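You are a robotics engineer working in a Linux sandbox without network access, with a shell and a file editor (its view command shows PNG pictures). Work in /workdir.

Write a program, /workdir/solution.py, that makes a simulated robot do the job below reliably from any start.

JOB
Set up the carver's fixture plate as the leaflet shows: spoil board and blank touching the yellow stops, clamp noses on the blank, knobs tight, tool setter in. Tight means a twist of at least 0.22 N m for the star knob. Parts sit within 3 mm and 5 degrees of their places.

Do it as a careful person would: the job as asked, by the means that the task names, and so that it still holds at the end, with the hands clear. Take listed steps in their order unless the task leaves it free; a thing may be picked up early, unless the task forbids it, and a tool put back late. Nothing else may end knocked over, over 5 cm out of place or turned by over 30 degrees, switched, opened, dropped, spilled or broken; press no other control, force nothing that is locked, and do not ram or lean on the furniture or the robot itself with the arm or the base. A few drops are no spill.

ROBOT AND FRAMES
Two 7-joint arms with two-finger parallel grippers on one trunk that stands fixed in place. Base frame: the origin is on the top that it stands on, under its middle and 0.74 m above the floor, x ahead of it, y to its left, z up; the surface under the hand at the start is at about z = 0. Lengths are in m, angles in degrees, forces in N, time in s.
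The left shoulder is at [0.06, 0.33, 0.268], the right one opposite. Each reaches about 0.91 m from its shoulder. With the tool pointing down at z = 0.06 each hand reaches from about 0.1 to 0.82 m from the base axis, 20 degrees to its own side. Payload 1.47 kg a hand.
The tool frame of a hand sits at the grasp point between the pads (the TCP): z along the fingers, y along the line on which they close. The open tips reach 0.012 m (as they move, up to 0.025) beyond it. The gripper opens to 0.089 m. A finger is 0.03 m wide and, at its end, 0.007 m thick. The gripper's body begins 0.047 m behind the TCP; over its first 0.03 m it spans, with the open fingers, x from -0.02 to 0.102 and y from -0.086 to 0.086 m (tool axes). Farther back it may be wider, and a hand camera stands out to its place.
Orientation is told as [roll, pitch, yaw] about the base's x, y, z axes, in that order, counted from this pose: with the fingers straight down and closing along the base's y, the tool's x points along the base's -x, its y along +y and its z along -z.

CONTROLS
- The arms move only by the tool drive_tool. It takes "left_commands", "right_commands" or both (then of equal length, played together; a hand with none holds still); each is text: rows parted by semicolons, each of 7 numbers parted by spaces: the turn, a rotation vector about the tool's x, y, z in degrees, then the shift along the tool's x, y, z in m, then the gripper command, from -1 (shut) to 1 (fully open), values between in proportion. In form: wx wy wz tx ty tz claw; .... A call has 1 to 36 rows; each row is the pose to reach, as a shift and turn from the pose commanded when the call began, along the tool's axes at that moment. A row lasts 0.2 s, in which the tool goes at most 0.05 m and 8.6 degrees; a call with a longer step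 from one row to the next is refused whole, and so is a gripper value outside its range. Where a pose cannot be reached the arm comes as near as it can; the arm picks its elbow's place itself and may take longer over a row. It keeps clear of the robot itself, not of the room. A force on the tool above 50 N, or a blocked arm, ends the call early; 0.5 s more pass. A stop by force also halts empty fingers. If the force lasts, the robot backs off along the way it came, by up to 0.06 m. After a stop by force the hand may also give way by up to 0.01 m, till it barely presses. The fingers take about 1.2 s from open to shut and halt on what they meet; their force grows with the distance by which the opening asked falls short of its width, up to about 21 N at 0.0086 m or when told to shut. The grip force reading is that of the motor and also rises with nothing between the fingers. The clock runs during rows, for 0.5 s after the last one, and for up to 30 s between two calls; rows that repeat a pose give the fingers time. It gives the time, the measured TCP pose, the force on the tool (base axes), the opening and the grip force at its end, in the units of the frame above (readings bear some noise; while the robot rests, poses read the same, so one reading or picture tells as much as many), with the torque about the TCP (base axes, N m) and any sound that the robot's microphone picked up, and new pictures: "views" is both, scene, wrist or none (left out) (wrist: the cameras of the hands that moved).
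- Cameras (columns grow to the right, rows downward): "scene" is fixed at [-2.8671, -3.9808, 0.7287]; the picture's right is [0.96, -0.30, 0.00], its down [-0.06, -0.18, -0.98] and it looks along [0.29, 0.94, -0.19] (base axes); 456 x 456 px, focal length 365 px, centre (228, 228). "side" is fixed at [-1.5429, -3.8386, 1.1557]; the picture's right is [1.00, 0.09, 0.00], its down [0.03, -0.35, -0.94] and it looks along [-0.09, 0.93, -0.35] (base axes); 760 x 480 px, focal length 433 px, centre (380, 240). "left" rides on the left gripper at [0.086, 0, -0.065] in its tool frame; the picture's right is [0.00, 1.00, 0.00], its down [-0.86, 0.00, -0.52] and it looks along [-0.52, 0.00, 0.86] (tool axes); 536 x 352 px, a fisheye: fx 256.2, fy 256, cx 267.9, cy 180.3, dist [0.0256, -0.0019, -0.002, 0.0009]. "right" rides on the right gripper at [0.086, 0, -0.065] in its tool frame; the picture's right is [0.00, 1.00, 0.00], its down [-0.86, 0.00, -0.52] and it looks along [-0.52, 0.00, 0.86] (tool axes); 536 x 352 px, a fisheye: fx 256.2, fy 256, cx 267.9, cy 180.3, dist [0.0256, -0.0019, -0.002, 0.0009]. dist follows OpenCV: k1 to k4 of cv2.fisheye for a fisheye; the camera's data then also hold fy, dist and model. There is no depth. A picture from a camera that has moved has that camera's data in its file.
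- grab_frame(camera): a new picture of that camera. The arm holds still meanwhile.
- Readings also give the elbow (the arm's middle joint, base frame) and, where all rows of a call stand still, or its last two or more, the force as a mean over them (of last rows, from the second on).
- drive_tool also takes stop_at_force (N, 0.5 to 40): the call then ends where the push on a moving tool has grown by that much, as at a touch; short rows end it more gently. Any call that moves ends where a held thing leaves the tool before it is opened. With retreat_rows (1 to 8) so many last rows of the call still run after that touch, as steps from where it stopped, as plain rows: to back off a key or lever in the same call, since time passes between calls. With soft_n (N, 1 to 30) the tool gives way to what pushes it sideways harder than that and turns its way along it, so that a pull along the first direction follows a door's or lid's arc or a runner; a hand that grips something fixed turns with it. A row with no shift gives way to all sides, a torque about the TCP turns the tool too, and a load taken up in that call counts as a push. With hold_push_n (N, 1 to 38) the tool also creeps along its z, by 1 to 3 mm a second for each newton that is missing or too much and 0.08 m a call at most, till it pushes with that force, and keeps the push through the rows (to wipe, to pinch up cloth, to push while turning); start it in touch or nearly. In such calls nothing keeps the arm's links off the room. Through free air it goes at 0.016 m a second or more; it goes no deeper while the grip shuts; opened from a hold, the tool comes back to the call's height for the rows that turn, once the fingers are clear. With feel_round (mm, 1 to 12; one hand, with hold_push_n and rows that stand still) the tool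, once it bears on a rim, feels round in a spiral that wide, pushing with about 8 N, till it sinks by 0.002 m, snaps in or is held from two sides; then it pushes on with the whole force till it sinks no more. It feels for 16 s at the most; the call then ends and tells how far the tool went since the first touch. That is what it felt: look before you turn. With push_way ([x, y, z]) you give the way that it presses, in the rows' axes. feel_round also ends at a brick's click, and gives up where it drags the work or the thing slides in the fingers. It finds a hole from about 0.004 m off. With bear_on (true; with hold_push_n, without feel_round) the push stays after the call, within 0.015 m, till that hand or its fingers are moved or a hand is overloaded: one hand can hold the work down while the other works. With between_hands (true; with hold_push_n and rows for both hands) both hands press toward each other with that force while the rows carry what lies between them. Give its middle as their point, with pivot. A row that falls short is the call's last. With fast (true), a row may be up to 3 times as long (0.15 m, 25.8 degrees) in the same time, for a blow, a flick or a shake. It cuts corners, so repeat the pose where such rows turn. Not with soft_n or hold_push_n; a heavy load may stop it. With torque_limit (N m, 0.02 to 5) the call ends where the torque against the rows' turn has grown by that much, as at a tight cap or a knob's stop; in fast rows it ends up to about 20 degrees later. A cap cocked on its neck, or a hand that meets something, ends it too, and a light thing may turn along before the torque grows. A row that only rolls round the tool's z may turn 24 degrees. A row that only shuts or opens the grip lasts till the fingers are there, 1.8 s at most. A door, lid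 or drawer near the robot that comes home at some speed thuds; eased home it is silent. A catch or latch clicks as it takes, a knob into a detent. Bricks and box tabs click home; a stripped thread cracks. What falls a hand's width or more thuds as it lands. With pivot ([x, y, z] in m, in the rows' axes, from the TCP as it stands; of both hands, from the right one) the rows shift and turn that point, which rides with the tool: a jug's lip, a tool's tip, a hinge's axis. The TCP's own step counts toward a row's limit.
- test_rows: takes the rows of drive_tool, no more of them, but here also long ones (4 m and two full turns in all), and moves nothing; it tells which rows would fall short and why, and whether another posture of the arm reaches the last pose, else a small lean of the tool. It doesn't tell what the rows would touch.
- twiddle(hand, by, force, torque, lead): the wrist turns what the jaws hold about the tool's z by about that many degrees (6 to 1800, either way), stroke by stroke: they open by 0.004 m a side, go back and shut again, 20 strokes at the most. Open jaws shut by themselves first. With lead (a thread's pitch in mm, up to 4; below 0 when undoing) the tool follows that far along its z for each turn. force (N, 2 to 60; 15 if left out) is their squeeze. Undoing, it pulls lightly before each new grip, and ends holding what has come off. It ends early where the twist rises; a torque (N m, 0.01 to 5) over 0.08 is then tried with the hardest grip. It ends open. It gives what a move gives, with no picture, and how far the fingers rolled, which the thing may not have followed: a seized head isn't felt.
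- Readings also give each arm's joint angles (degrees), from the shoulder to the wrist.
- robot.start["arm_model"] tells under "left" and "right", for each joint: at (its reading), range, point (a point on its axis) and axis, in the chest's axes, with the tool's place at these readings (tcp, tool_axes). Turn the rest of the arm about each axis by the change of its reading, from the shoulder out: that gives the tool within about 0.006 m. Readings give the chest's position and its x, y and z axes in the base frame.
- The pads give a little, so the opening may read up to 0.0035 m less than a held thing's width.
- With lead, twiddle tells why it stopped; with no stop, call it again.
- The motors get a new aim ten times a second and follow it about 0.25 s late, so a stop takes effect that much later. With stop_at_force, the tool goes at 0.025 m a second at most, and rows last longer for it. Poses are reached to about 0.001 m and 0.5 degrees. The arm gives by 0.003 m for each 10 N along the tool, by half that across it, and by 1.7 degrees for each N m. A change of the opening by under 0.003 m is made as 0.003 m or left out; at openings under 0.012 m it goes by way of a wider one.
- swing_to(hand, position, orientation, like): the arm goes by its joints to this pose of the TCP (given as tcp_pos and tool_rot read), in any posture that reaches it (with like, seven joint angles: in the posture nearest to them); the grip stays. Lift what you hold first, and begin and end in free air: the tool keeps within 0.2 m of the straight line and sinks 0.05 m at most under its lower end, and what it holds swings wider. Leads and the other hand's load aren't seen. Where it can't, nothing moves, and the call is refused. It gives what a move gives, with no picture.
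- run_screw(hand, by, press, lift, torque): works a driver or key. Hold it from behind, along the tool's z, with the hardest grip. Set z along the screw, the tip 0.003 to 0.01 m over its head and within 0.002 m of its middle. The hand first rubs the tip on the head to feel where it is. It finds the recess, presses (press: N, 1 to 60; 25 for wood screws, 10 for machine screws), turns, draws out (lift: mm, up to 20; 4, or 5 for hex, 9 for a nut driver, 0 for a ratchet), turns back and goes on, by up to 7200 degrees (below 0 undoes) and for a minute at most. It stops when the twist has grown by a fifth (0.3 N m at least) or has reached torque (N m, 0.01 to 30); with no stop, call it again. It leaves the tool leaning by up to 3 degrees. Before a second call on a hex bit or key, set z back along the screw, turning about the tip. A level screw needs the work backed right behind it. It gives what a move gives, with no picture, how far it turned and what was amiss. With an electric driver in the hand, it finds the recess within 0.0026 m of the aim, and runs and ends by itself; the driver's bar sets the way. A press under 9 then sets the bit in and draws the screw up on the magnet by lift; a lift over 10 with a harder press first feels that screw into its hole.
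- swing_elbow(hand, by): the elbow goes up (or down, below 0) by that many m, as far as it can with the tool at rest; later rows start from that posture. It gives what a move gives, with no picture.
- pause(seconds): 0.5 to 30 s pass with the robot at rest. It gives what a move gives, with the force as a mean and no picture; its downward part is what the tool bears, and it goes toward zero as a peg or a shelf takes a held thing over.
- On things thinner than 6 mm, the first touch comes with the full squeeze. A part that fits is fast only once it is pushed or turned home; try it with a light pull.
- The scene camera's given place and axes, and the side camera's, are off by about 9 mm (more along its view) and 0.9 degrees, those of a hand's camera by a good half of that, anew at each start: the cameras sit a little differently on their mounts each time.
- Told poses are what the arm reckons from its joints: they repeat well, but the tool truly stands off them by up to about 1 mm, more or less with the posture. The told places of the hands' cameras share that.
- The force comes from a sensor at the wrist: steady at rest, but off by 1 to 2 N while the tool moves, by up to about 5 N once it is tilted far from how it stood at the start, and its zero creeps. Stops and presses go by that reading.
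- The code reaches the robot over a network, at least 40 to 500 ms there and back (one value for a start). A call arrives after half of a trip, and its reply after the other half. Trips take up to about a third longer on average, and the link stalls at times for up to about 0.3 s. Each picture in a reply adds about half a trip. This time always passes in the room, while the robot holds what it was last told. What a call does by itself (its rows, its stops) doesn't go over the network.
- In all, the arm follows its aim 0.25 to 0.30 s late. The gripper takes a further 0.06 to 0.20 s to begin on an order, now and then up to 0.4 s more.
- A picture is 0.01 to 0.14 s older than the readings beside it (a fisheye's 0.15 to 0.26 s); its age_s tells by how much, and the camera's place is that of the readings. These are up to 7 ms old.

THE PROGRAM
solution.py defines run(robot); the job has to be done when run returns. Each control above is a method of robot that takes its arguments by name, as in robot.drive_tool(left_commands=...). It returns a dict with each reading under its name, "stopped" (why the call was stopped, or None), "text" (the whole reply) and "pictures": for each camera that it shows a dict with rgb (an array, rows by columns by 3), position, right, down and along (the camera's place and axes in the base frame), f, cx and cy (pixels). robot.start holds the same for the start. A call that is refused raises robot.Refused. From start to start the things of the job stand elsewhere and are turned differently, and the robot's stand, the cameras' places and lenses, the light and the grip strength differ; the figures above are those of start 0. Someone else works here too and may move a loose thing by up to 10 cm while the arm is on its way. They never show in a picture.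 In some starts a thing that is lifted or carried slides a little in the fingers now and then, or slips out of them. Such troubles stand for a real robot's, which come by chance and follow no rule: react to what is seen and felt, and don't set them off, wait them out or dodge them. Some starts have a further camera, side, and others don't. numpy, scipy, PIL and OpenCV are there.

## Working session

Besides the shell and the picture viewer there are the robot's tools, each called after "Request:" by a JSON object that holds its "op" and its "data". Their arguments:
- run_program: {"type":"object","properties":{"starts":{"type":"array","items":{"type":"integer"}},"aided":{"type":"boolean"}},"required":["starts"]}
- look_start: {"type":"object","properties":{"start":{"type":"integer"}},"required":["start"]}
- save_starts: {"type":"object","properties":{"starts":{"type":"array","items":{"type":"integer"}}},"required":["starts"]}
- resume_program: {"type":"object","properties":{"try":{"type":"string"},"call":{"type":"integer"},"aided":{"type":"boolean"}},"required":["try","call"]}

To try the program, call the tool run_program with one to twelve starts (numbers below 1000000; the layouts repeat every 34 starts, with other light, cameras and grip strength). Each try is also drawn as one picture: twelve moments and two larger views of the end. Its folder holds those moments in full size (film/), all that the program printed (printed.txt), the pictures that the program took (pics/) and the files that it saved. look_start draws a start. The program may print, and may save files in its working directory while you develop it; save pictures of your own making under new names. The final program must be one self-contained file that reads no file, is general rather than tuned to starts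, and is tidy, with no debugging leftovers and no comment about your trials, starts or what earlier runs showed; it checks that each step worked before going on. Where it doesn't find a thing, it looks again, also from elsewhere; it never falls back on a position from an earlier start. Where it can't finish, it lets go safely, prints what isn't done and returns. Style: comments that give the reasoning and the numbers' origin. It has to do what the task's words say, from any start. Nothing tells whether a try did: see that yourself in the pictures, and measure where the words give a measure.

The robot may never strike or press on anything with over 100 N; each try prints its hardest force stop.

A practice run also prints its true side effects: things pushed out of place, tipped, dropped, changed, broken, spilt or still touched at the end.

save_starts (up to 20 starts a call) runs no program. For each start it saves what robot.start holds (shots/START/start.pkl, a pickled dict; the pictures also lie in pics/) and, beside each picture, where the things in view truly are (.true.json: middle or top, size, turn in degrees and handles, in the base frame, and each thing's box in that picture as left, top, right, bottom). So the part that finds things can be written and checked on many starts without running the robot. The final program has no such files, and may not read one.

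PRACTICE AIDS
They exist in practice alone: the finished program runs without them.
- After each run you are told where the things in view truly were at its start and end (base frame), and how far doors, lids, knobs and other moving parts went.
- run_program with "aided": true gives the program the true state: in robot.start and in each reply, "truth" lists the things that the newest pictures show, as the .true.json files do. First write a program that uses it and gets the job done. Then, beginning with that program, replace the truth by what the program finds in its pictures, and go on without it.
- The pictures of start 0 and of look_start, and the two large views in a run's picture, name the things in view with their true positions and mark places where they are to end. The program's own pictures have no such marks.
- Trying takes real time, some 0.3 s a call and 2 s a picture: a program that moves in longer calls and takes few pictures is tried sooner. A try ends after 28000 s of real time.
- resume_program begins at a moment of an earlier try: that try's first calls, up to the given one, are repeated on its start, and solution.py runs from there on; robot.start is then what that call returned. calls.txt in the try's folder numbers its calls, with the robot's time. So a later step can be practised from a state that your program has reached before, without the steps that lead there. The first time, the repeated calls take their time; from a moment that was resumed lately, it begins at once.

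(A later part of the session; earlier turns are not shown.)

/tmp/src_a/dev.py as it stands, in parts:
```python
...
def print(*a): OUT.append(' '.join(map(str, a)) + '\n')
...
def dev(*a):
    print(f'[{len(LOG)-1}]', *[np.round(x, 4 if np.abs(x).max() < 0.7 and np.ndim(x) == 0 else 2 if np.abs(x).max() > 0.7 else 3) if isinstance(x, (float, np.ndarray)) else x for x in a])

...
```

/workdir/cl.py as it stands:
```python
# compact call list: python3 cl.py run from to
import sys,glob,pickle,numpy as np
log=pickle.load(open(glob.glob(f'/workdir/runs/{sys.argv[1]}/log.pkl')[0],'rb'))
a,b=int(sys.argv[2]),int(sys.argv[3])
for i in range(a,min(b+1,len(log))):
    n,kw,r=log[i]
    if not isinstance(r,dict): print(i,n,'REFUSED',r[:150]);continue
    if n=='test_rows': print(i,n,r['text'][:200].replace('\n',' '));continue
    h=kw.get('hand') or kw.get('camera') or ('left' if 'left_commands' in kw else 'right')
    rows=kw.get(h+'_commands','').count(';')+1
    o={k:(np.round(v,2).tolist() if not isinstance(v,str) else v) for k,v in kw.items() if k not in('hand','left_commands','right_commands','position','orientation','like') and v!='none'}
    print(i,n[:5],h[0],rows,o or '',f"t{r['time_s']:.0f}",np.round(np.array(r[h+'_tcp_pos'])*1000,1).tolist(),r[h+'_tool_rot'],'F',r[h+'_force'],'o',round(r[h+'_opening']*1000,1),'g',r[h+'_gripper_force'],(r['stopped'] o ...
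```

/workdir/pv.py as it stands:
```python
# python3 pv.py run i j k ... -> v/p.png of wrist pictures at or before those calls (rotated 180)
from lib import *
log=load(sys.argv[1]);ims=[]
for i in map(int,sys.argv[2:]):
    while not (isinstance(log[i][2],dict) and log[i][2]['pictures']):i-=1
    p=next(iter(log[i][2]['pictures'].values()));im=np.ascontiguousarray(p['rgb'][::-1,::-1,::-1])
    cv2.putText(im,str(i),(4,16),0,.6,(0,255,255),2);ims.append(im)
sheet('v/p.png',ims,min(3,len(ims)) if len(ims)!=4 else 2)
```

View /workdir/runs/040_start307/film.png

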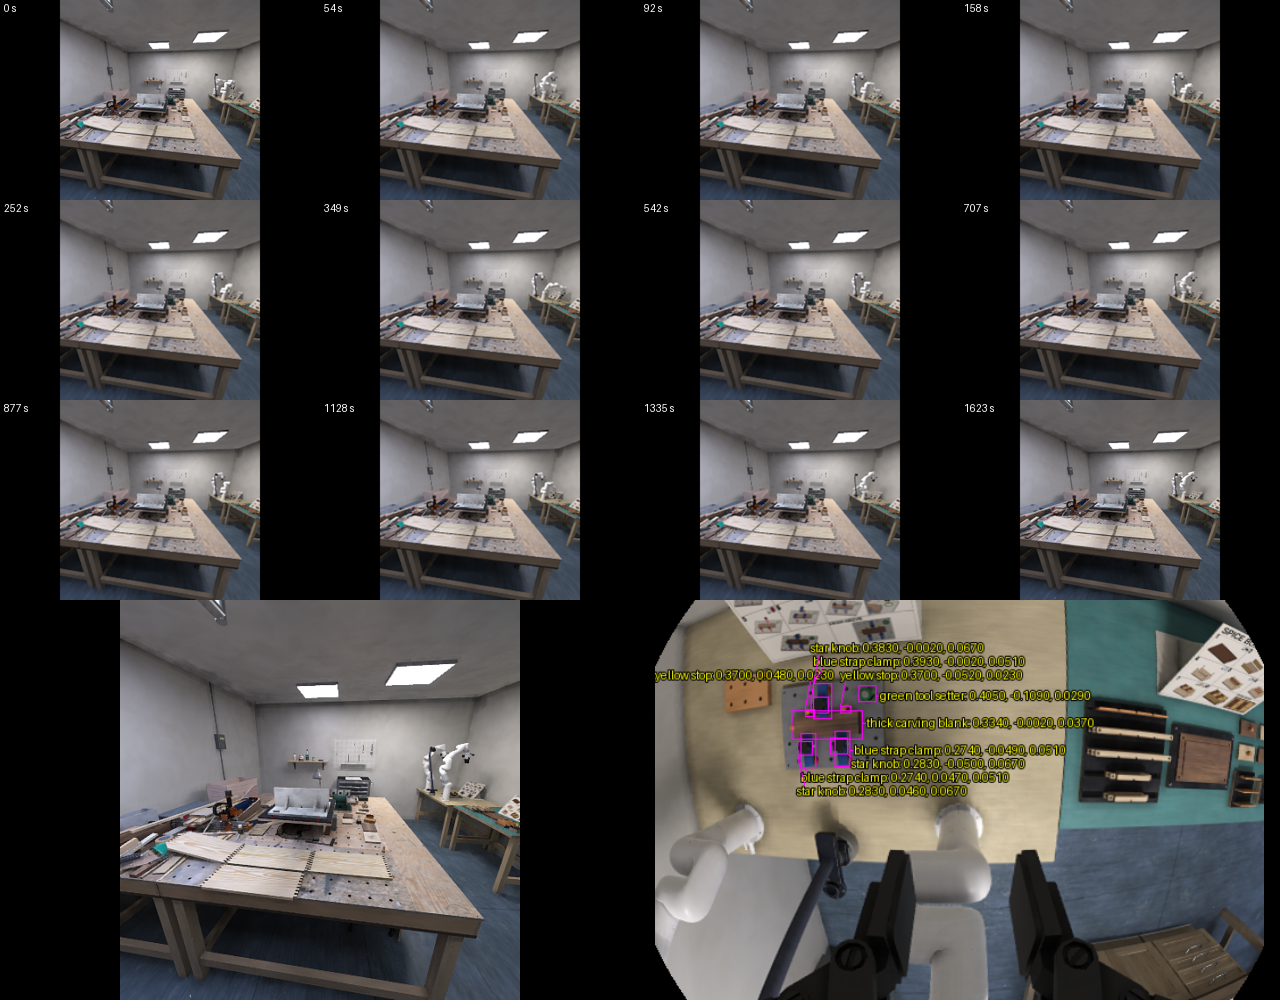

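```bash
cd /workdir && export OMP_NUM_THREADS=1 && python3 cl.py 040_start307 604 640 | cut -c1-200; python3 pv.py 040_start307 603 609 615 618 624 628 630 636 638
```

```text
604 swing r 1  t1561 [517.0, -427.5, 127.9] [-0.1, -0.1, -159.2] F [0.0, 0.8, 0.8] o 48.1 g 0.0  
605 test_rows every row is in reach
606 drive r 18 {'stop_at_force': 8} t1565 [517.7, -428.5, 46.6] [-0.1, -0.1, -159.2] F [0.0, 0.6, 0.4] o 48.1 g 0.1  
607 drive r 5 {'stop_at_force': 8} t1567 [517.6, -428.4, 37.5] [0.0, 0.0, -159.7] F [0.2, 0.8, 0.5] o 48.1 g 0.0  
608 drive r 2  t1568 [518.0, -427.4, 38.1] [0.0, 0.0, -159.7] F [0.2, 0.6, 0.8] o 32.0 g 25.1  
609 drive r 2 {'views': 'wrist'} t1569 [518.0, -427.4, 38.1] [0.0, 0.0, -159.7] F [0.3, 0.7, 0.8] o 32.0 g 24.5  
610 drive r 4 {'stop_at_force': 16} t1571 [517.7, -427.8, 53.0] [0.0, 0.0, -159.7] F [0.1, 0.6, -0.1] o 32.0 g 24.7  
611 drive r 4  t1572 [516.5, -427.6, 141.2] [0.0, 0.0, -159.7] F [-0.3, 0.6, 0.7] o 0.0 g 15.4 stopped in row 4 (right hand): the held thing left the tool; the commanded pose is now the 
612 drive r 2  t1574 [516.7, -427.6, 141.4] [0.0, 0.1, -159.7] F [0.0, 0.9, 0.4] o 40.0 g 0.1  
613 drive r 2 {'views': 'wrist'} t1575 [516.7, -427.6, 141.4] [0.0, 0.1, -159.7] F [0.1, 0.8, 0.6] o 40.0 g 0.1  
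614 swing r 1  t1576 [521.6, -441.5, 128.3] [0.0, -0.1, 172.1] F [0.0, 0.8, 0.7] o 40.0 g 0.2  
615 drive r 2  t1578 [521.4, -441.4, 128.8] [0.0, -0.1, 172.2] F [0.1, 0.8, 0.6] o 48.1 g 0.0  
616 drive r 2 {'views': 'wrist'} t1579 [521.4, -441.4, 128.8] [0.0, -0.1, 172.2] F [0.0, 0.9, 0.6] o 48.1 g 0.0  
617 swing r 1  t1582 [520.7, -423.8, 128.2] [0.2, -0.1, -89.8] F [0.1, 0.8, 0.5] o 48.1 g 0.1  
618 drive r 2 {'views': 'wrist'} t1583 [520.8, -423.8, 128.2] [0.2, -0.1, -89.9] F [0.1, 0.8, 0.5] o 48.1 g 0.1  
619 swing r 1  t1584 [521.2, -436.9, 134.7] [-4.2, -15.9, -74.7] F [0.1, 0.8, 0.5] o 48.1 g 0.1  
620 test_rows every row is in reach
621 drive r 19 {'stop_at_force': 8} t1589 [520.1, -437.6, 48.3] [-4.3, -15.9, -74.8] F [0.3, 0.9, 0.4] o 48.1 g 0.1  
622 drive r 5 {'stop_at_force': 8} t1591 [521.0, -437.0, 40.9] [-4.7, -15.3, -74.6] F [0.1, 0.8, 0.6] o 48.1 g 0.1  
623 drive r 2  t1592 [521.0, -436.9, 41.0] [-4.7, -15.3, -74.6] F [0.1, 0.9, 0.8] o 32.4 g 25.2  
624 drive r 2 {'views': 'wrist'} t1593 [521.0, -437.0, 41.0] [-4.7, -15.3, -74.6] F [0.3, 0.8, 0.8] o 32.4 g 25.1  
625 drive r 4 {'stop_at_force': 16} t1595 [520.7, -436.7, 55.6] [-4.7, -15.3, -74.6] F [0.0, 0.7, 0.1] o 32.4 g 25.4  
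626 drive r 4  t1596 [519.7, -436.6, 146.0] [-4.7, -15.2, -74.6] F [0.3, 0.7, -0.2] o 32.4 g 24.8  
627 swing r 1  t1599 [402.5, -110.7, 142.8] [-0.1, -0.1, -75.2] F [0.2, 0.6, -0.3] o 32.4 g 24.9  
628 drive r 2 {'views': 'wrist'} t1600 [402.5, -109.3, 142.7] [-0.1, -0.2, -75.1] F [0.3, 0.5, -0.1] o 32.4 g 24.6  
629 swing r 1  t1603 [402.7, -109.5, 149.1] [0.0, 0.7, -164.8] F [0.1, 0.6, -0.2] o 32.4 g 24.8  
630 drive r 2 {'views': 'wrist'} t1604 [402.3, -108.4, 149.0] [0.1, 0.7, -165.3] F [0.1, 0.5, -0.1] o 32.4 g 25.0  
631 test_rows every row is in reach
632 drive r 18 {'stop_at_force': 8} t1608 [403.0, -109.1, 66.6] [-0.2, 0.8, -164.9] F [-0.2, 0.7, -0.2] o 32.4 g 24.8  
633 drive r 13 {'stop_at_force': 4.5} t1611 [403.2, -108.9, 55.7] [-0.2, 0.8, -164.9] F [-0.3, 0.7, 1.0] o 32.4 g 24.3 stopped in row 11 (right hand): the force on the tool changed by as much as was a
634 drive r 2  t1613 [403.2, -108.9, 55.6] [-0.2, 0.8, -164.9] F [0.2, 0.7, 0.7] o 40.0 g 0.1  
635 drive r 3  t1614 [402.5, -108.9, 129.8] [-0.2, 0.8, -164.9] F [0.0, 0.6, 0.5] o 40.0 g 0.0  
636 drive r 2 {'views': 'wrist'} t1615 [402.8, -108.7, 129.7] [-0.2, 0.8, -164.9] F [-0.1, 0.6, 0.5] o 40.0 g 0.0  
637 swing r 1  t1619 [387.4, -100.8, 131.5] [-0.1, 0.0, -30.0] F [0.0, 0.6, 0.5] o 40.0 g 0.1  
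638 drive r 2 {'views': 'wrist'} t1620 [387.5, -100.8, 131.5] [-0.1, 0.0, -30.1] F [-0.1, 0.5, 0.5] o 40.0 g 0.1  
639 swing r 1  t1623 [256.5, -329.7, 641.2] [0.0, 15.3, 179.9] F [0.0, 0.7, 0.5] o 40.0 g 0.0  
```

View /workdir/v/p.png

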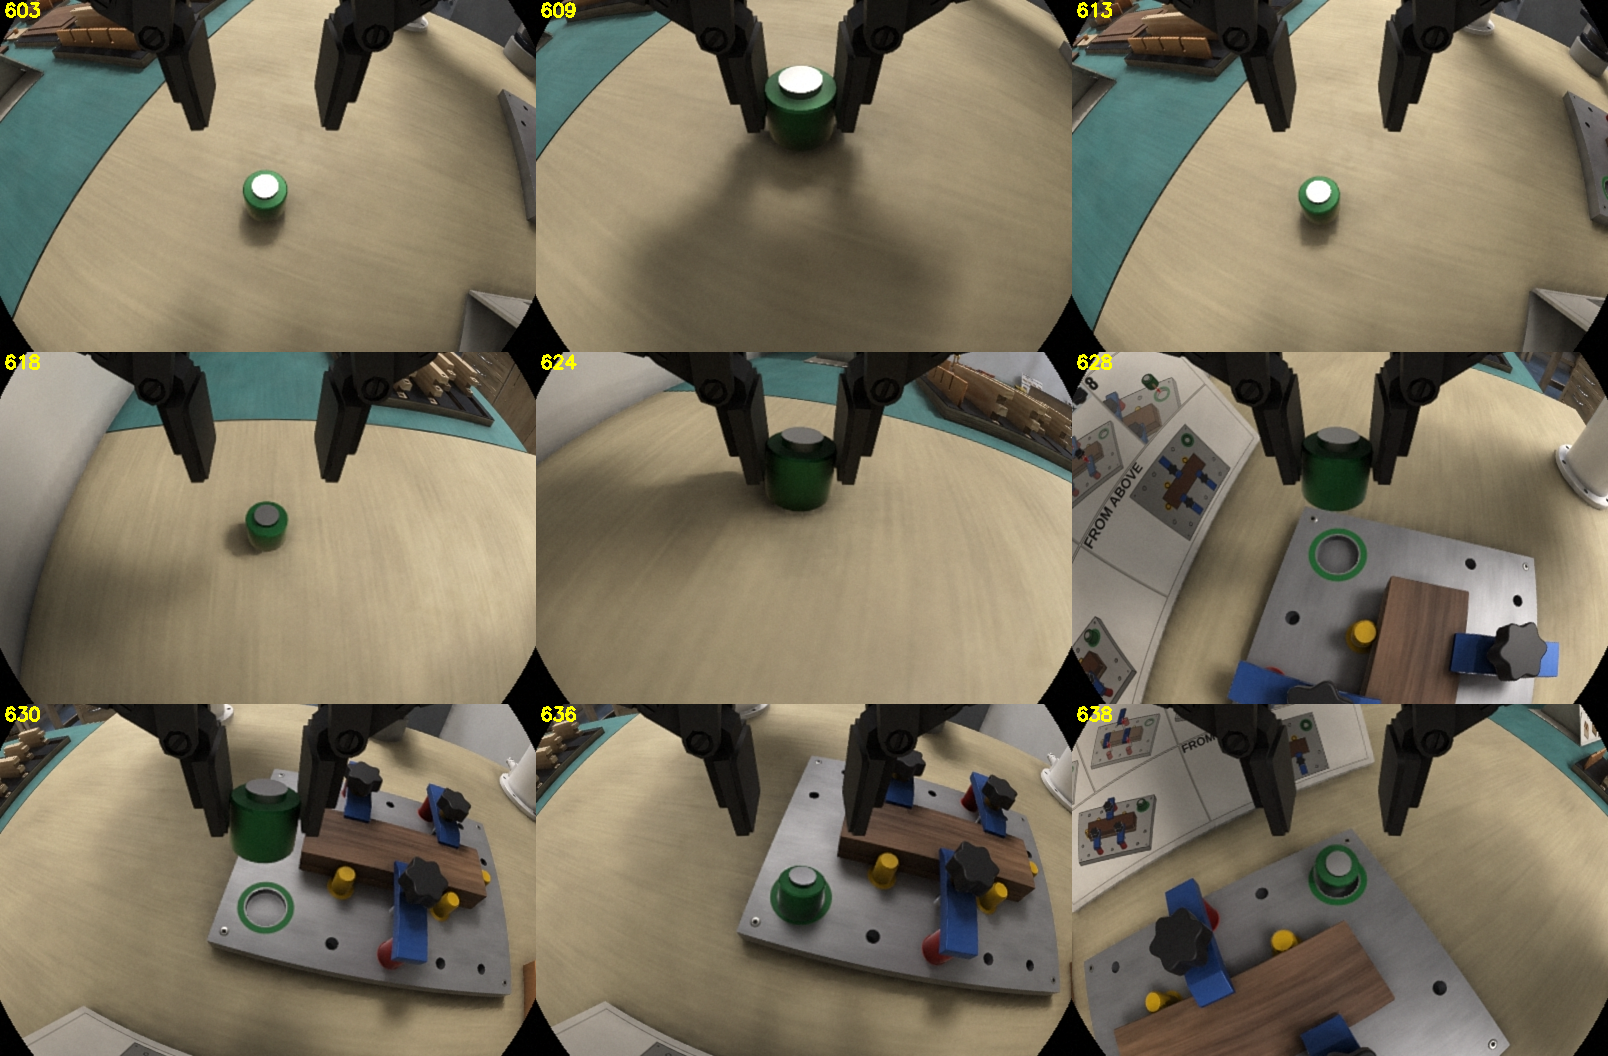

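```bash
cd /workdir && sed -n 1,400p src/b_vision.py
```

```text
# --------------------------------------------------------------------------------------- seeing

ANY = "any colour"


def sample(image, uv):
    uv = uv.astype(np.float32)
    flat = uv.reshape(len(uv), -1, 2)
    out = cv2.remap(image, flat[..., 0], flat[..., 1], cv2.INTER_LINEAR, borderMode=cv2.BORDER_REPLICATE)
    return out.reshape(uv.shape[:-1] + image.shape[2:])


def chroma(rgb):
    """Log ratios red/green and green/blue, which shade leaves alone, and log brightness."""
    log = np.log(cv2.GaussianBlur(rgb.astype(np.float32), (0, 0), 0.8) + 3)
    return log[..., 0] - log[..., 1], log[..., 1] - log[..., 2], log[..., 1]


def bench_tint(rgb):
    """The bench's colour ratios in a wide view, which cancel the camera's colour cast.

    Nearly all of such a view is grey or the yellower bench, so the two are split on green/blue.
    """
    a, b, light = chroma(rgb)
    pale = (abs(a - 0.1) < 0.3) & (abs(b - 0.12) < 0.33) & (light > np.log(60))
    a, b = a[pale], b[pale]
    split = np.percentile(b, [5, 95]).mean()
    for _ in range(6):
        split = (np.median(b[b > split]) + np.median(b[b <= split])) / 2
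    return np.median(a[b > split]), np.median(b[b > split])


class View:
    """A hand camera's picture, with the pose of the tool that it rode on.

    The images derived from it take 12 MB, so only those in use are kept; copies of a view share them.
    """

    def __init__(self, picture, side, tool, mount, tint):
        self.rgb = np.asarray(picture["rgb"])
        self.focal = np.array([picture["f"], picture.get("fy", picture["f"])])
        self.centre = np.array([picture["cx"], picture["cy"]])
        self.dist = np.asarray(picture["dist"])
        self.side, self.tool, self.tint = side, tool, tint
        self.set_mount(mount)
        # The lens draws a circle of about 280 px; outside it the picture is black.
        v, u = np.indices(self.rgb.shape[:2])
        self.clear = np.hypot(u - self.centre[0], v - self.centre[1]) < 1.03 * self.focal[0]
        self.clear[:2] = self.clear[-2:] = self.clear[:, :2] = self.clear[:, -2:] = False
        self.on_bench = self.clear.copy()
        self.painted = {}

    def __hash__(self):
        return id(self.rgb)

    def __eq__(self, other):
        return self.rgb is other.rgb

    @functools.lru_cache(4)
    def colours(self):
        """The two colour ratios against the bench's, and the brightness."""
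        a, b, light = chroma(self.rgb)
        return a - self.tint[0], b - self.tint[1], light

    @functools.lru_cache(4)
    def linear(self):
        """Blur mixes light linearly, so edges are located in gamma-free values."""
        return cv2.GaussianBlur((self.rgb.astype(np.float32) / 255) ** 2.2, (0, 0), 0.5)

    def set_mount(self, mount):
        self.T = self.tool @ mount
        self.eye = self.T[:3, 3]

    def local(self, points):
        return (np.asarray(points) - self.eye) @ self.T[:3, :3]

    def lens(self, local):
        r = np.hypot(local[..., 0], local[..., 1]) + 1e-12
        theta = np.minimum(np.arctan2(r, local[..., 2]), 1.6)
        bent = theta * np.polyval([*self.dist[::-1], 1], theta ** 2)
        return self.centre + self.focal * local[..., :2] * (bent / r)[..., None]

    def project(self, points):
        return self.lens(self.local(points))

    def ground(self, uv, level):
        """Where the rays through pixels meet a level plane; rays that miss it end far away."""
        d = (np.asarray(uv) - self.centre) / self.focal
        bent = theta = norm(d, axis=-1, keepdims=True) + 1e-12
        for _ in range(4):
            theta = bent / np.polyval([*self.dist[::-1], 1], theta ** 2)
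        ray = np.concatenate([d / bent * np.sin(theta), np.cos(theta)], -1) @ self.T[:3, :3].T
        return self.eye + ray * (level - self.eye[2]) / np.minimum(ray[..., 2:], -1e-3)

    def at(self, mask, uv):
        """A mask's values at pixels, False outside the picture."""
        u, v = np.round(uv[..., 0]).astype(int), np.round(uv[..., 1]).astype(int)
        inside = (u >= 0) & (u < mask.shape[1]) & (v >= 0) & (v < mask.shape[0])
        return inside & mask[v * inside, u * inside]

    def cover(self, bodies, grow=0):
        """The pixels that convex bodies (corners in the base frame) cover."""
        mask = np.zeros(self.clear.shape, np.uint8)
        for corners in bodies:
            local = self.local(corners)
            if local[:, 2].max() < 0.005:
                continue
            local[:, 2] = np.maximum(local[:, 2], 0.005)
            rim = local[cv2.convexHull((local[:, :2] / local[:, 2:]).astype(np.float32), returnPoints=False)[:, 0]]
            # Straight edges bend in a fisheye, so each is drawn in pieces.
            t = np.linspace(0, 1, 2 + 60 // len(rim), endpoint=False)[:, None]
            rim = (rim[:, None] * (1 - t) + np.roll(rim, -1, 0)[:, None] * t).reshape(-1, 3)
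            cv2.fillPoly(mask, [np.round(self.lens(rim) * 8).astype(np.int32)], 1, shift=3)
        return cv2.dilate(mask, disc(grow)) > 0

    @functools.lru_cache(12)
    def mask(self, shape):
        """How much each pixel looks like the shape's colour, from 0 to 1.

        The limits lie between the parts' typical ratios against the bench: yellow (0.2, 1.4),
        red (1.3, -0.1), blue (-0.6, -0.8), green (-0.85, 0.35), wood (0.2, 0.1), any grey
        (-0.1, -0.25). They lean toward grey because glare pales the colours.
        """
        a, b, _ = self.colours()
        if shape.kind is STOP:
            return ramp(b - 0.6 * np.maximum(a, 0), 0.3, 0.55) * ramp(a, -0.35, -0.2) * ramp(a, 0.7, 0.5)
        if shape.kind is POST:
            return ramp(a - 0.8 * b, 0.35, 0.6) * ramp(a, 0.22, 0.38)
        if shape.kind is CLAMP:
            return ramp(-a - b, 0.55, 0.8) * ramp(-b, 0.33, 0.45)
        if shape.kind is SETTER:
            return ramp(b - a, 0.08, 0.28) * ramp(-a, 0.1, 0.24)
        if shape.kind is KNOB:
            return self.knob_mask()
        return ramp(a - 0.25 * b, 0.05, 0.11) * ramp(a, 0.5, 0.38) * ramp(b, 0.55, 0.42)

    def knob_mask(self):
        """A knob is colourless and darker than what lies round it; in glare only a little darker.

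        Its sides take the bench's tint, but are 1.7 darker (log units) where shadows are 1.1 at most.
        Toppled, it shows its hub, as yellow as a stop; the star is taken to go on behind that.
        """
        a, b, light = self.colours()
        small = cv2.resize(light, None, fx=0.25, fy=0.25, interpolation=cv2.INTER_AREA)
        around = cv2.morphologyEx(small, cv2.MORPH_CLOSE, np.ones((25, 25), np.uint8))
        darker = cv2.resize(around, light.shape[::-1]) - light
        grey = ramp(np.hypot(a + 0.09, b + 0.25), 0.26, 0.16)
        on_bench = ramp(darker, 0.12, 0.3) * ramp(-b, 0.09, 0.17) * self.on_bench
        side = ramp(darker, 1.15, 1.45) * ramp(np.hypot(a + 0.03, b + 0.08), 0.2, 0.12)
        star = np.maximum(grey * np.maximum(ramp(darker, 0.55, 0.85), on_bench), side)
        closed = cv2.morphologyEx(star, cv2.MORPH_CLOSE, np.ones((41, 41), np.uint8))
        return np.maximum(star, np.minimum(closed, cv2.dilate(self.mask(STOP), disc(3))))

    def wood_kind(self, patch):
        """Against the bench round it, the blank is 0.0 yellower and 0.5 darker (log units),
        the spoil board 0.06 and 0.25, the block 0.19 and 0.05."""
        a, b, light = self.colours()
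        around = (cv2.dilate(patch.astype(np.uint8), disc(14)) > 0) & self.clear & (abs(a) < 0.06) & (abs(b) < 0.12)
        tone = np.median(b[patch])
        if around.sum() > 50:
            darker = np.percentile(light[around], 70) - np.median(light[patch])
            tone += 0.08 * (0.38 - darker) - np.median(b[around])
        return BLANK if tone < 0.028 else SPOIL if tone < 0.135 else BLOCK

    def edges(self, shape, uv, normal, search):
        """How far along each outward normal the shape's colour ends (px), and where it does.

        In place of a shape, DARK asks for the end of a dark patch and ANY for any change of colour.
        """
        steps = np.arange(-search - 3, search + 3.1, 0.5)
        along = uv[:, None] + normal[:, None] * steps[:, None]
        if shape is ANY:
            values = np.dstack([sample(image, along) for image in self.colours()]) * (1, 1, 0.6)
        else:
            values = sample(self.colours()[2], along) / -0.6 if shape is DARK else sample(self.mask(shape), along)
        total = np.cumsum(values, 1)
        k = np.arange(6, len(steps) - 6)
        drop = (total[:, k - 1] - total[:, k - 5] - total[:, k + 4] + total[:, k]) / 4
        if shape is ANY:
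            change = norm(drop, axis=2)
            drop = (change == maximum_filter1d(change, 7, axis=1)) * change / (change + 0.08)
        best = (drop - 0.15 * abs(steps[k]) / search).argmax(1)
        offset, found = steps[k][best], drop[np.arange(len(uv)), best] > 0.5
        # The true edge lies where the colour is half way from the inside's to the outside's.
        for _ in range(2):
            across = offset[:, None] + np.linspace(-2.5, 2.5, 11)
            colours = sample(self.linear(), uv[:, None] + normal[:, None] * across[..., None])
            span = colours[:, :1] - colours[:, -1:]
            share = ((colours - colours[:, -1:]) * span).sum(2) / ((span ** 2).sum(2) + 1e-9)
            share = np.clip(share, 0, 1)
            offset = offset + np.clip(0.5 * (share.sum(1) - 0.5) - 2.5, -1, 1)
        return offset, found

    def outline(self, shape, T):
        """Points (part frame) on the visible outline, their pixels and their outward normals."""
        local = [self.local(apply(T, piece)) for piece in shape.pieces]
        flat = [self.focal * p[:, :2] / np.maximum(p[:, 2:], 0.01) for p in local]
        hulls = [cv2.convexHull(p.astype(np.float32), returnPoints=False)[:, 0] for p in flat]
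        rims = [p[hull] for p, hull in zip(flat, hulls)]
        sides = [np.roll(rim, -1, 0) - rim for rim in rims]
        points, ahead = [], []
        for n, (piece, hull) in enumerate(zip(shape.pieces, hulls)):
            ends = np.r_[0, np.cumsum(norm(sides[n], axis=1))]
            spots = np.arange(0.5, ends[-1], max(1.5, ends[-1] / 250))
            i = np.searchsorted(ends, spots) - 1
            t = ((spots - ends[i]) / (ends[i + 1] - ends[i]))[:, None]
            spot, free = rims[n][i] + t * sides[n][i], np.ones(len(i), bool)
            for m in set(range(len(rims))) - {n}:
                outward = unit(sides[m])[:, ::-1] * (1, -1)
                free &= ((spot[:, None] - rims[m]) * outward).sum(2).max(1) > 0.7
            start, end = piece[hull[i]], piece[np.roll(hull, -1)[i]]
            points.append((start + t * (end - start))[free])
            ahead.append((start + t * (end - start) + 0.0005 * unit(end - start))[free])
        points = np.vstack(points)
        uv = self.project(apply(T, points))
        normal = unit(self.project(apply(T, np.vstack(ahead))) - uv)[:, ::-1] * (1, -1)
        seen = self.at(self.usable(shape), uv)
        return points[seen], uv[seen], normal[seen]

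    def usable(self, shape):
        """Pixels that are neither hidden nor painted in the shape's colour."""
        return self.clear & ~self.painted[shape.kind] if shape.kind in self.painted else self.clear

    def silhouette(self, shape, T):
        """The shape's own colour as a small 0/1 picture, and that picture's top left pixel."""
        rims = [self.project(apply(T, piece)) for piece in shape.pieces]
        if shape.radius > 0.08:
            rims = [self.project(apply(T, shape.skin[::7]))]
        origin = np.floor(np.vstack(rims).min(0)).astype(int)
        size = np.ceil(np.vstack(rims).max(0)).astype(int) - origin + 1
        image = np.zeros(size[::-1], np.float32)
        sight = unit(self.eye - apply(T, shape.middle))
        marks = [self.project(apply(T, c)) for c, facing in shape.marks if sight @ T[:3, :3] @ facing > 0.15]
        for value, group in ((1, rims), (0, marks)):
            for rim in group:
                cv2.fillConvexPoly(image, cv2.convexHull(np.round((rim - origin) * 8).astype(np.int32)), value, shift=3)
        return image, origin

    def agreement(self, shape, T):
        """Shares of the silhouette that are in sight (over paint, by half), and of those that have the colour."""
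        image, origin = self.silhouette(shape, T)
        uv = np.argwhere(image > 0)[:, ::-1] + origin
        clear, uv = self.at(self.clear, uv).sum(), uv[self.at(self.usable(shape), uv)]
        return ((clear + len(uv)) / max(2 * image.sum(), 1),
                self.mask(shape)[uv[:, 1], uv[:, 0]].mean() if len(uv) else 0.0)


# How far a pose may stray from its first guess: shifts along, then turns (radians) about x, y, z.
RESTING = np.array([0.05, 0.05, 0.0003, 0.004, 0.004, 0.5])
ANYHOW = np.array([0.05, 0.05, 0.006, 0.3, 0.3, 0.5])


def fit(shape, guess, views, leeway=RESTING, axes=np.eye(3), searches=(8, 5, 3, 3), colour=None):
    """Move a pose until the shape's outline lies on the edges in the views.

    Returns the pose and its misfit: 0 if every outline point has an edge on it, 1 if none has
    one within 1.5 px. Blur fattens or thins a shape, so each view gets an outline width of its
    own; all but the last may also slip a little, as the arm's error differs with its posture.
    """
    T, state = guess, np.zeros(6 + 3 * len(views))
    pivot = apply(guess, shape.middle)
    prior = np.r_[leeway, [0.3, 0.4, 0.4] * (len(views) - 1), 0.3, 0.01, 0.01] ** -2.0
    for search in (*searches, None):
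        rows, gaps, total = [], [], 0
        for n, view in enumerate(views):
            points, uv, normal = view.outline(shape, T)
            if len(points) < 8:
                continue
            own = np.kron(np.eye(len(views))[n], np.c_[np.ones(len(uv)), normal])
            offset, found = view.edges(colour or shape, uv + normal * (own @ state[6:])[:, None], normal, search or 3)
            total += len(points)
            world = apply(T, points)
            moves = [*axes.T, *(np.cross(axis, world - apply(T, shape.middle)) for axis in axes.T)]
            slopes = [((view.project(world + 1e-5 * move) - uv) * normal).sum(1) / 1e-5 for move in moves]
            rows.append(np.c_[np.transpose(slopes), own][found])
            gaps.append(offset[found])
        if not rows:
            return T, 1.0
        rows, gaps = np.vstack(rows), np.concatenate(gaps)
        if search is None:
            return T, 1 - np.maximum(1 - (gaps / 1.5) ** 2, 0).sum() / total
        step = np.zeros(len(state))
        for scale in (search, search / 2, search / 4, search / 5):
            # Neighbouring edge points err together, so each counts as if it were good to 1 px only.
            weight = 1 / (1 + ((gaps - rows @ step) / scale) ** 2) ** 2
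            step = np.linalg.solve(rows.T * weight @ rows + np.diag(prior), rows.T @ (weight * gaps) - prior * state)
        state += step
        T = (shift(pivot + axes @ state[:3]) @ pose(Rotation.from_rotvec(axes @ state[3:6]).as_matrix())
             @ shift(-pivot) @ guess)


def blobs(mask, least):
    """(pixels, middle) of each patch of a mask that is at least so large, the largest first."""
    _, labels, stats, middles = cv2.connectedComponentsWithStats(mask.astype(np.uint8))
    order = 1 + np.argsort(-stats[1:, cv2.CC_STAT_AREA])
    return [(labels == k, middles[k]) for k in order if stats[k, cv2.CC_STAT_AREA] >= least]


def guess_poses(view, shape, patch, levels):
    """The few resting poses that best account for a patch of colour, each with its rarity."""
    pixels = np.argwhere(patch)[:, ::-1]
    low, high, middle = pixels.min(0), pixels.max(0), pixels.mean(0)
    rim = int(1.3 * shape.radius * view.focal[0] / norm(view.ground(middle, max(levels)) - view.eye)) + 4
    # A covered pixel counts +1 if it belongs to the patch, -1 if it has another colour, 0 if hidden.
    evidence = np.where(patch, 1, np.minimum(2 * view.mask(shape) - 1, 0)) * view.usable(shape)
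    evidence = np.pad(evidence.astype(np.float32), rim)[low[1]:high[1] + 2 * rim + 1, low[0]:high[0] + 2 * rim + 1]
    scored = []
    for level, (turned, yaws, rarity) in itertools.product(levels, shape.rests):
        for yaw in yaws:
            rest = turn(Z, yaw) @ turned
            height = apply(shape.resting(rest, (0, 0), level), shape.middle)[2]
            image, origin = view.silhouette(shape, shape.resting(rest, view.ground(middle, height), level))
            if (np.array(image.shape) <= evidence.shape).all():
                _, score, _, corner = cv2.minMaxLoc(cv2.matchTemplate(evidence, image, cv2.TM_CCORR))
                spot = view.ground(middle + low - rim + corner - origin, height)
                scored.append((score * (1 - rarity), shape.resting(rest, spot, level),
                               rarity + 0.1 * (level > min(levels))))
    scored.sort(key=lambda guess: -guess[0])
    guesses = []
    for score, T, rarity in scored:
        fresh = all(norm(rotation_between(T, other)) > 0.5 or abs(T[2, 3] - other[2, 3]) > 0.005
                    for other, _ in guesses)
        # The best of each way to rest is tried too, and the upright pose always, as it is by far the likeliest.
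        first = all(norm(T[2, :3] - other[2, :3]) > 0.1 for other, _ in guesses)
        least = 0.8 * (T[2, 2] < 0.9) if first else 0.8 if fresh and len(guesses) < 4 else 1
        if score > max(least * scored[0][0], 0):
            guesses.append((T, rarity))
    return guesses


def hole_doubt(view, T):
    """A clamp's outline is nearly the same both ways round; the dark hole tells its nose end."""
    if abs(T[2, 2]) < 0.7:
        return 0.0
    face = lathe((0.002, 0.01 * (T[2, 2] > 0)))
    hole, other = (view.project(apply(T, face + sign * CLAMP_HOLE)) for sign in (1, -1))
    blue = view.colours()[2] + np.log(view.mask(CLAMP) + 0.3)
    return 0.3 * ramp(sample(blue, hole).mean() - sample(blue, other).mean(), -0.1, 0.2)


def end_doubt(view, shape, T):
    """A knob's star and the setter's body look the same from both ends.

    The share of the part on which the hub or the button is amiss tells them apart.
    """
    mark = shape.marks[0][0]
    body, end = view.cover([apply(T, piece) for piece in shape.pieces]), view.cover([apply(T, mark)])
    hidden = (apply(inv(T), view.eye) - mark.mean(0))[2] * (mark.mean(0) - shape.middle)[2] < 0
    shown = view.mask(STOP) if shape is KNOB else 1 - view.mask(SETTER)
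    return (abs(shown - (end & ~(body & hidden))) * (body | end) * view.clear).sum() / max((body | end).sum(), 1)


class Part:
    """One thing on the bench, in the pose that best suits the views that show it.

    held: its pose in the tool frame while it is in a hand; place: its pose on the plate once fitted;
    picked: the poses from which it has been picked up so far.
    """

    def __init__(self, shape, guesses, views):
        self.shape, self.held, self.place, self.picked = shape, None, None, []
        self.settle(guesses, views)

    def settle(self, guesses, views):
        def tried(guess, rarity, leeway):
            T, misfit = fit(self.shape, guess, views, leeway)
            # It cannot have sunk into what it lies on.
            T = shift(max(self.shape.lowest(guess) * (leeway is RESTING) - self.shape.lowest(T), 0) * Z) @ T
            doubt = hole_doubt(views[-1], T) if self.shape is CLAMP else 0
            if self.shape in (KNOB, SETTER):
                both = (T, T @ self.shape.reversed) if abs(T[2, 2]) < 0.3 else (T,)
                doubt, T = min(((np.mean([end_doubt(view, self.shape, T) for view in views]), T) for T in both),
                               key=lambda pair: pair[0])
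            return misfit + rarity + doubt, misfit, T, rarity

        results = sorted((tried(T, rarity, RESTING) for T, rarity in guesses), key=lambda result: result[0])
        self.guesses = [(T, rarity) for _, _, T, rarity in results]
        if results[0][1] > 0.25 and spread(views, apply(results[0][2], self.shape.middle)) > 25:
            # It may lean on something, which only views from different sides can tell.
            results += [tried(T, rarity + 0.13, ANYHOW) for T, rarity in self.guesses[:3]]
        _, self.misfit, self.T, _ = min(results, key=lambda result: result[0])
        self.views = views

    def take_in(self, sighting):
        """Weigh a new sighting together with the earlier views that bear it out."""
        earlier = [view for view in self.views if sighting.shown_in(view)]
        earlier.sort(key=lambda view: -norm(view.eye - sighting.middle))
        kept = self.guesses[:1] if earlier and self.shape is sighting.shape else []
        self.shape = sighting.shape
        guesses = [(T @ CLAMP.reversed if self.shape is CLAMP and T[:3, 2] @ self.T[:3, 2] < -0.5 else T, rarity)
                   for T, rarity in sighting.guesses + kept]
        self.settle(guesses, earlier[-2:] + sighting.views)

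    def shown_in(self, view):
        seen, coloured = view.agreement(self.shape, self.T)
        return seen > 0.6 and coloured > 0.55

    @property
    def middle(self):
        return apply(self.T, self.shape.middle)
```

```bash
cd /workdir && python3 - <<'EOF'
import glob,re,numpy as np,collections
D=collections.defaultdict(list)
for f in glob.glob('runs/03[0-9]*/dev.txt')+glob.glob('runs/04*/dev.txt'):
    for l in open(f):
        m=re.search(r'check (.*) misfit (\S+) off (\S+) turned (\S+)',l)
        if m:D[m[1]].append((float(m[2]),float(m[3]),float(m[4]),f[5:-8]+l.split()[0]))
for k,v in D.items():
    a=np.array([x[:3] for x in v]);print(k,len(a),'misfit',np.percentile(a[:,0],[50,90,97,99,100]).round(2),'off',np.percentile(a[:,1],[50,90,97,99,100]).round(1),'turn',np.percentile(a[:,2],[50,90,99,100]).round(1))
print(sorted(D['tool setter']))
EOF
cat /tmp/dry1.txt | grep -v "s $" | cut -c1-250; wc -l /tmp/dry1.txt
```

```text
yellow stop 419 misfit [0.1  0.27 0.35 0.42 0.47] off [0.7 1.2 1.4 1.6 2. ] turn [0. 0. 0. 0.]
spoil board 14 misfit [0.06 0.08 0.1  0.11 0.11] off [0.6 0.8 1.2 1.3 1.4] turn [0.2 0.4 0.7 0.8]
blank 144 misfit [0.12 0.19 0.22 0.26 0.26] off [0.9 1.3 1.5 1.6 2.1] turn [0.2 0.5 0.7 0.8]
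red heel post 74 misfit [0.34 0.41 0.42 0.43 0.45] off [0.5 1.  1.4 2.  2.1] turn [0. 0. 0. 0.]
strap clamp 165 misfit [0.09 0.19 0.3  0.62 1.  ] off [0.8 1.6 2.2 2.6 3.2] turn [0.3 0.7 1.2 1.6]
tool setter 15 misfit [0.01 0.25 0.4  0.4  0.4 ] off [0.6 1.2 3.7 4.9 5.5] turn [0. 0. 0. 0.]
[(0.0, 0.3, 0.0, '032_start108[386]'), (0.0, 0.6, 0.0, '032_start110[526]'), (0.0, 0.7, 0.0, '032_start105[456]'), (0.0, 0.8, 0.0, '032_start103[466]'), (0.0, 1.0, 0.0, '032_start111[472]'), (0.0, 1.2, 0.0, '032_start107[425]'), (0.01, 0.3, 0.0, '039_start302[756]'), (0.01, 0.4, 0.0, '040_start305[630]'), (0.01, 0.5, 0.0, '039_start303[669]'), (0.01, 0.6, 0.0, '032_start106[425]'), (0.03, 0.3, 0.0, '040_start304[727]'), (0.03, 0.6, 0.0, '039_start300[650]'), (0.03, 0.9, 0.0, '032_start109[418]'), (0.4, 1.2, 0.0, '040_start307[638]'), (0.4, 5.5, 0.0, '040_start307[636]')]
ok  100 s32 {'swing': 60, 'pick': 20} 33s {'red heel post: it had to be slid into the open.@[0.45 0.37]': 1}
ok  119 s17 {'swing': 53, 'pick': 17} 25s {'yellow stop: it had to be slid into the open.@[0.52 0.17]': 1}
BAD 121 s19 {'swing': 5, 'pick': 2} 159s {'yellow stop: no hand can get at it.@[0.67 0.34]': 14}
ok  131 s29 {'swing': 57, 'pick': 18} 15s {'yellow stop: the left arm finds no free way.@[0.6  0.28]': 1}
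ok  135 s33 {'swing': 54, 'pick': 18} 24s {'strap clamp: it had to be slid into the open.@[0.09 0.06]': 1}
ok  137 s1 {'swing': 56, 'pick': 18} 15s {'yellow stop: the left arm finds no free way.@[0.14 0.12]': 1}
ok  148 s12 {'swing': 75, 'pick': 23} 32s {'yellow stop: the left arm finds no free way.@[0.52 0.37]': 1, 'red heel post: the left arm finds no free way.@[0.5  0.49]': 1}
60 /tmp/dry1.txt
```

```bash
cd /workdir; ls; wc -l src/*; cat build.sh; grep -v "s $" /tmp/dry1.txt | tail -40; wc -l /tmp/dry1.txt; pgrep -af dry.py
```

```text
__pycache__
a1.txt
a2.txt
ba.pkl
ba.py
ba2.py
base.py
build.sh
cam.py
carve.py
carve_left.pkl
carve_right.pkl
cases
cl.py
col.py
dims.py
dry.py
e1.py
e2.py
e3.py
e4.py
e5.py
e6.py
e7.py
ed.py
endg.py
endm.py
fin.py
kin.py
knobs.pkl
lay.py
lib.py
m6.py
mk_resume.py
mont.py
mp.py
pics
pv.py
rp.py
runs
sheet.py
shots
solution.py
src
start0
t1.py
t10.py
t11.py
t12.py
t13.py
t14.py
t15.py
t16.py
t17.py
t18.py
t19.py
t2.py
t20.py
t21.py
t22.py
t23.py
t24.py
t25.py
t26.py
t27.py
t28.py
t29.py
t3.py
t30.py
t31.py
t32.py
t33.py
t34.py
t35.py
t36.py
t37.py
t38.py
t39.py
t4.py
t40.py
t41.py
t42.py
t43.py
t44.py
t45.py
t46.py
t47.py
t48.py
t49.py
t5.py
t50.py
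t51.py
t52.py
t53.py
t54.py
t55.py
t56.py
t57.py
t58.py
t59.py
t6.py
t60.py
t61.py
t62.py
t63.py
t64.py
t65.py
t66.py
t67.py
t68.py
t69.py
t7.py
t70.py
t71.py
t72.py
t73.py
t74.py
t75.py
t76.py
t77.py
t78.py
t79.py
t8.py
t80.py
t81.py
t82.py
t83.py
t9.py
tr.py
v
v1_solution.txt
x_boards.py
x_drag.py
x_drop.py
x_guard.py
x_links.py
x_push.py
x_resume.py
x_strand.py
x_survey.py
x_swing.py
xl.pkl
   291 src/a_parts.py
   562 src/b_vision.py
   472 src/c_motion.py
   332 src/d_bench.py
    57 src/dev.py
   262 src/e_plans.py
   477 src/f_job.py
  2453 total
#!/bin/bash
# ./build.sh [final | experiment.py]
cd /workdir
join() { for f in "$@"; do cat $f; echo; echo; done | sed -e :a -e '/^\n*$/{$d;N;ba' -e '}'; }
if [ "$1" = final ]; then join src/[a-z]_*.py | grep -v "^ *dev(" > solution.py; else join src/[a-z]_*.py $1 src/dev.py > solution.py; fi
python3 -m py_compile solution.py && wc -l solution.py
ok  100 s32 {'swing': 60, 'pick': 20} 33s {'red heel post: it had to be slid into the open.@[0.45 0.37]': 1}
ok  119 s17 {'swing': 53, 'pick': 17} 25s {'yellow stop: it had to be slid into the open.@[0.52 0.17]': 1}
BAD 121 s19 {'swing': 5, 'pick': 2} 159s {'yellow stop: no hand can get at it.@[0.67 0.34]': 14}
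ok  131 s29 {'swing': 57, 'pick': 18} 15s {'yellow stop: the left arm finds no free way.@[0.6  0.28]': 1}
ok  135 s33 {'swing': 54, 'pick': 18} 24s {'strap clamp: it had to be slid into the open.@[0.09 0.06]': 1}
ok  137 s1 {'swing': 56, 'pick': 18} 15s {'yellow stop: the left arm finds no free way.@[0.14 0.12]': 1}
ok  148 s12 {'swing': 75, 'pick': 23} 32s {'yellow stop: the left arm finds no free way.@[0.52 0.37]': 1, 'red heel post: the left arm finds no free way.@[0.5  0.49]': 1}
61 /tmp/dry1.txt
```

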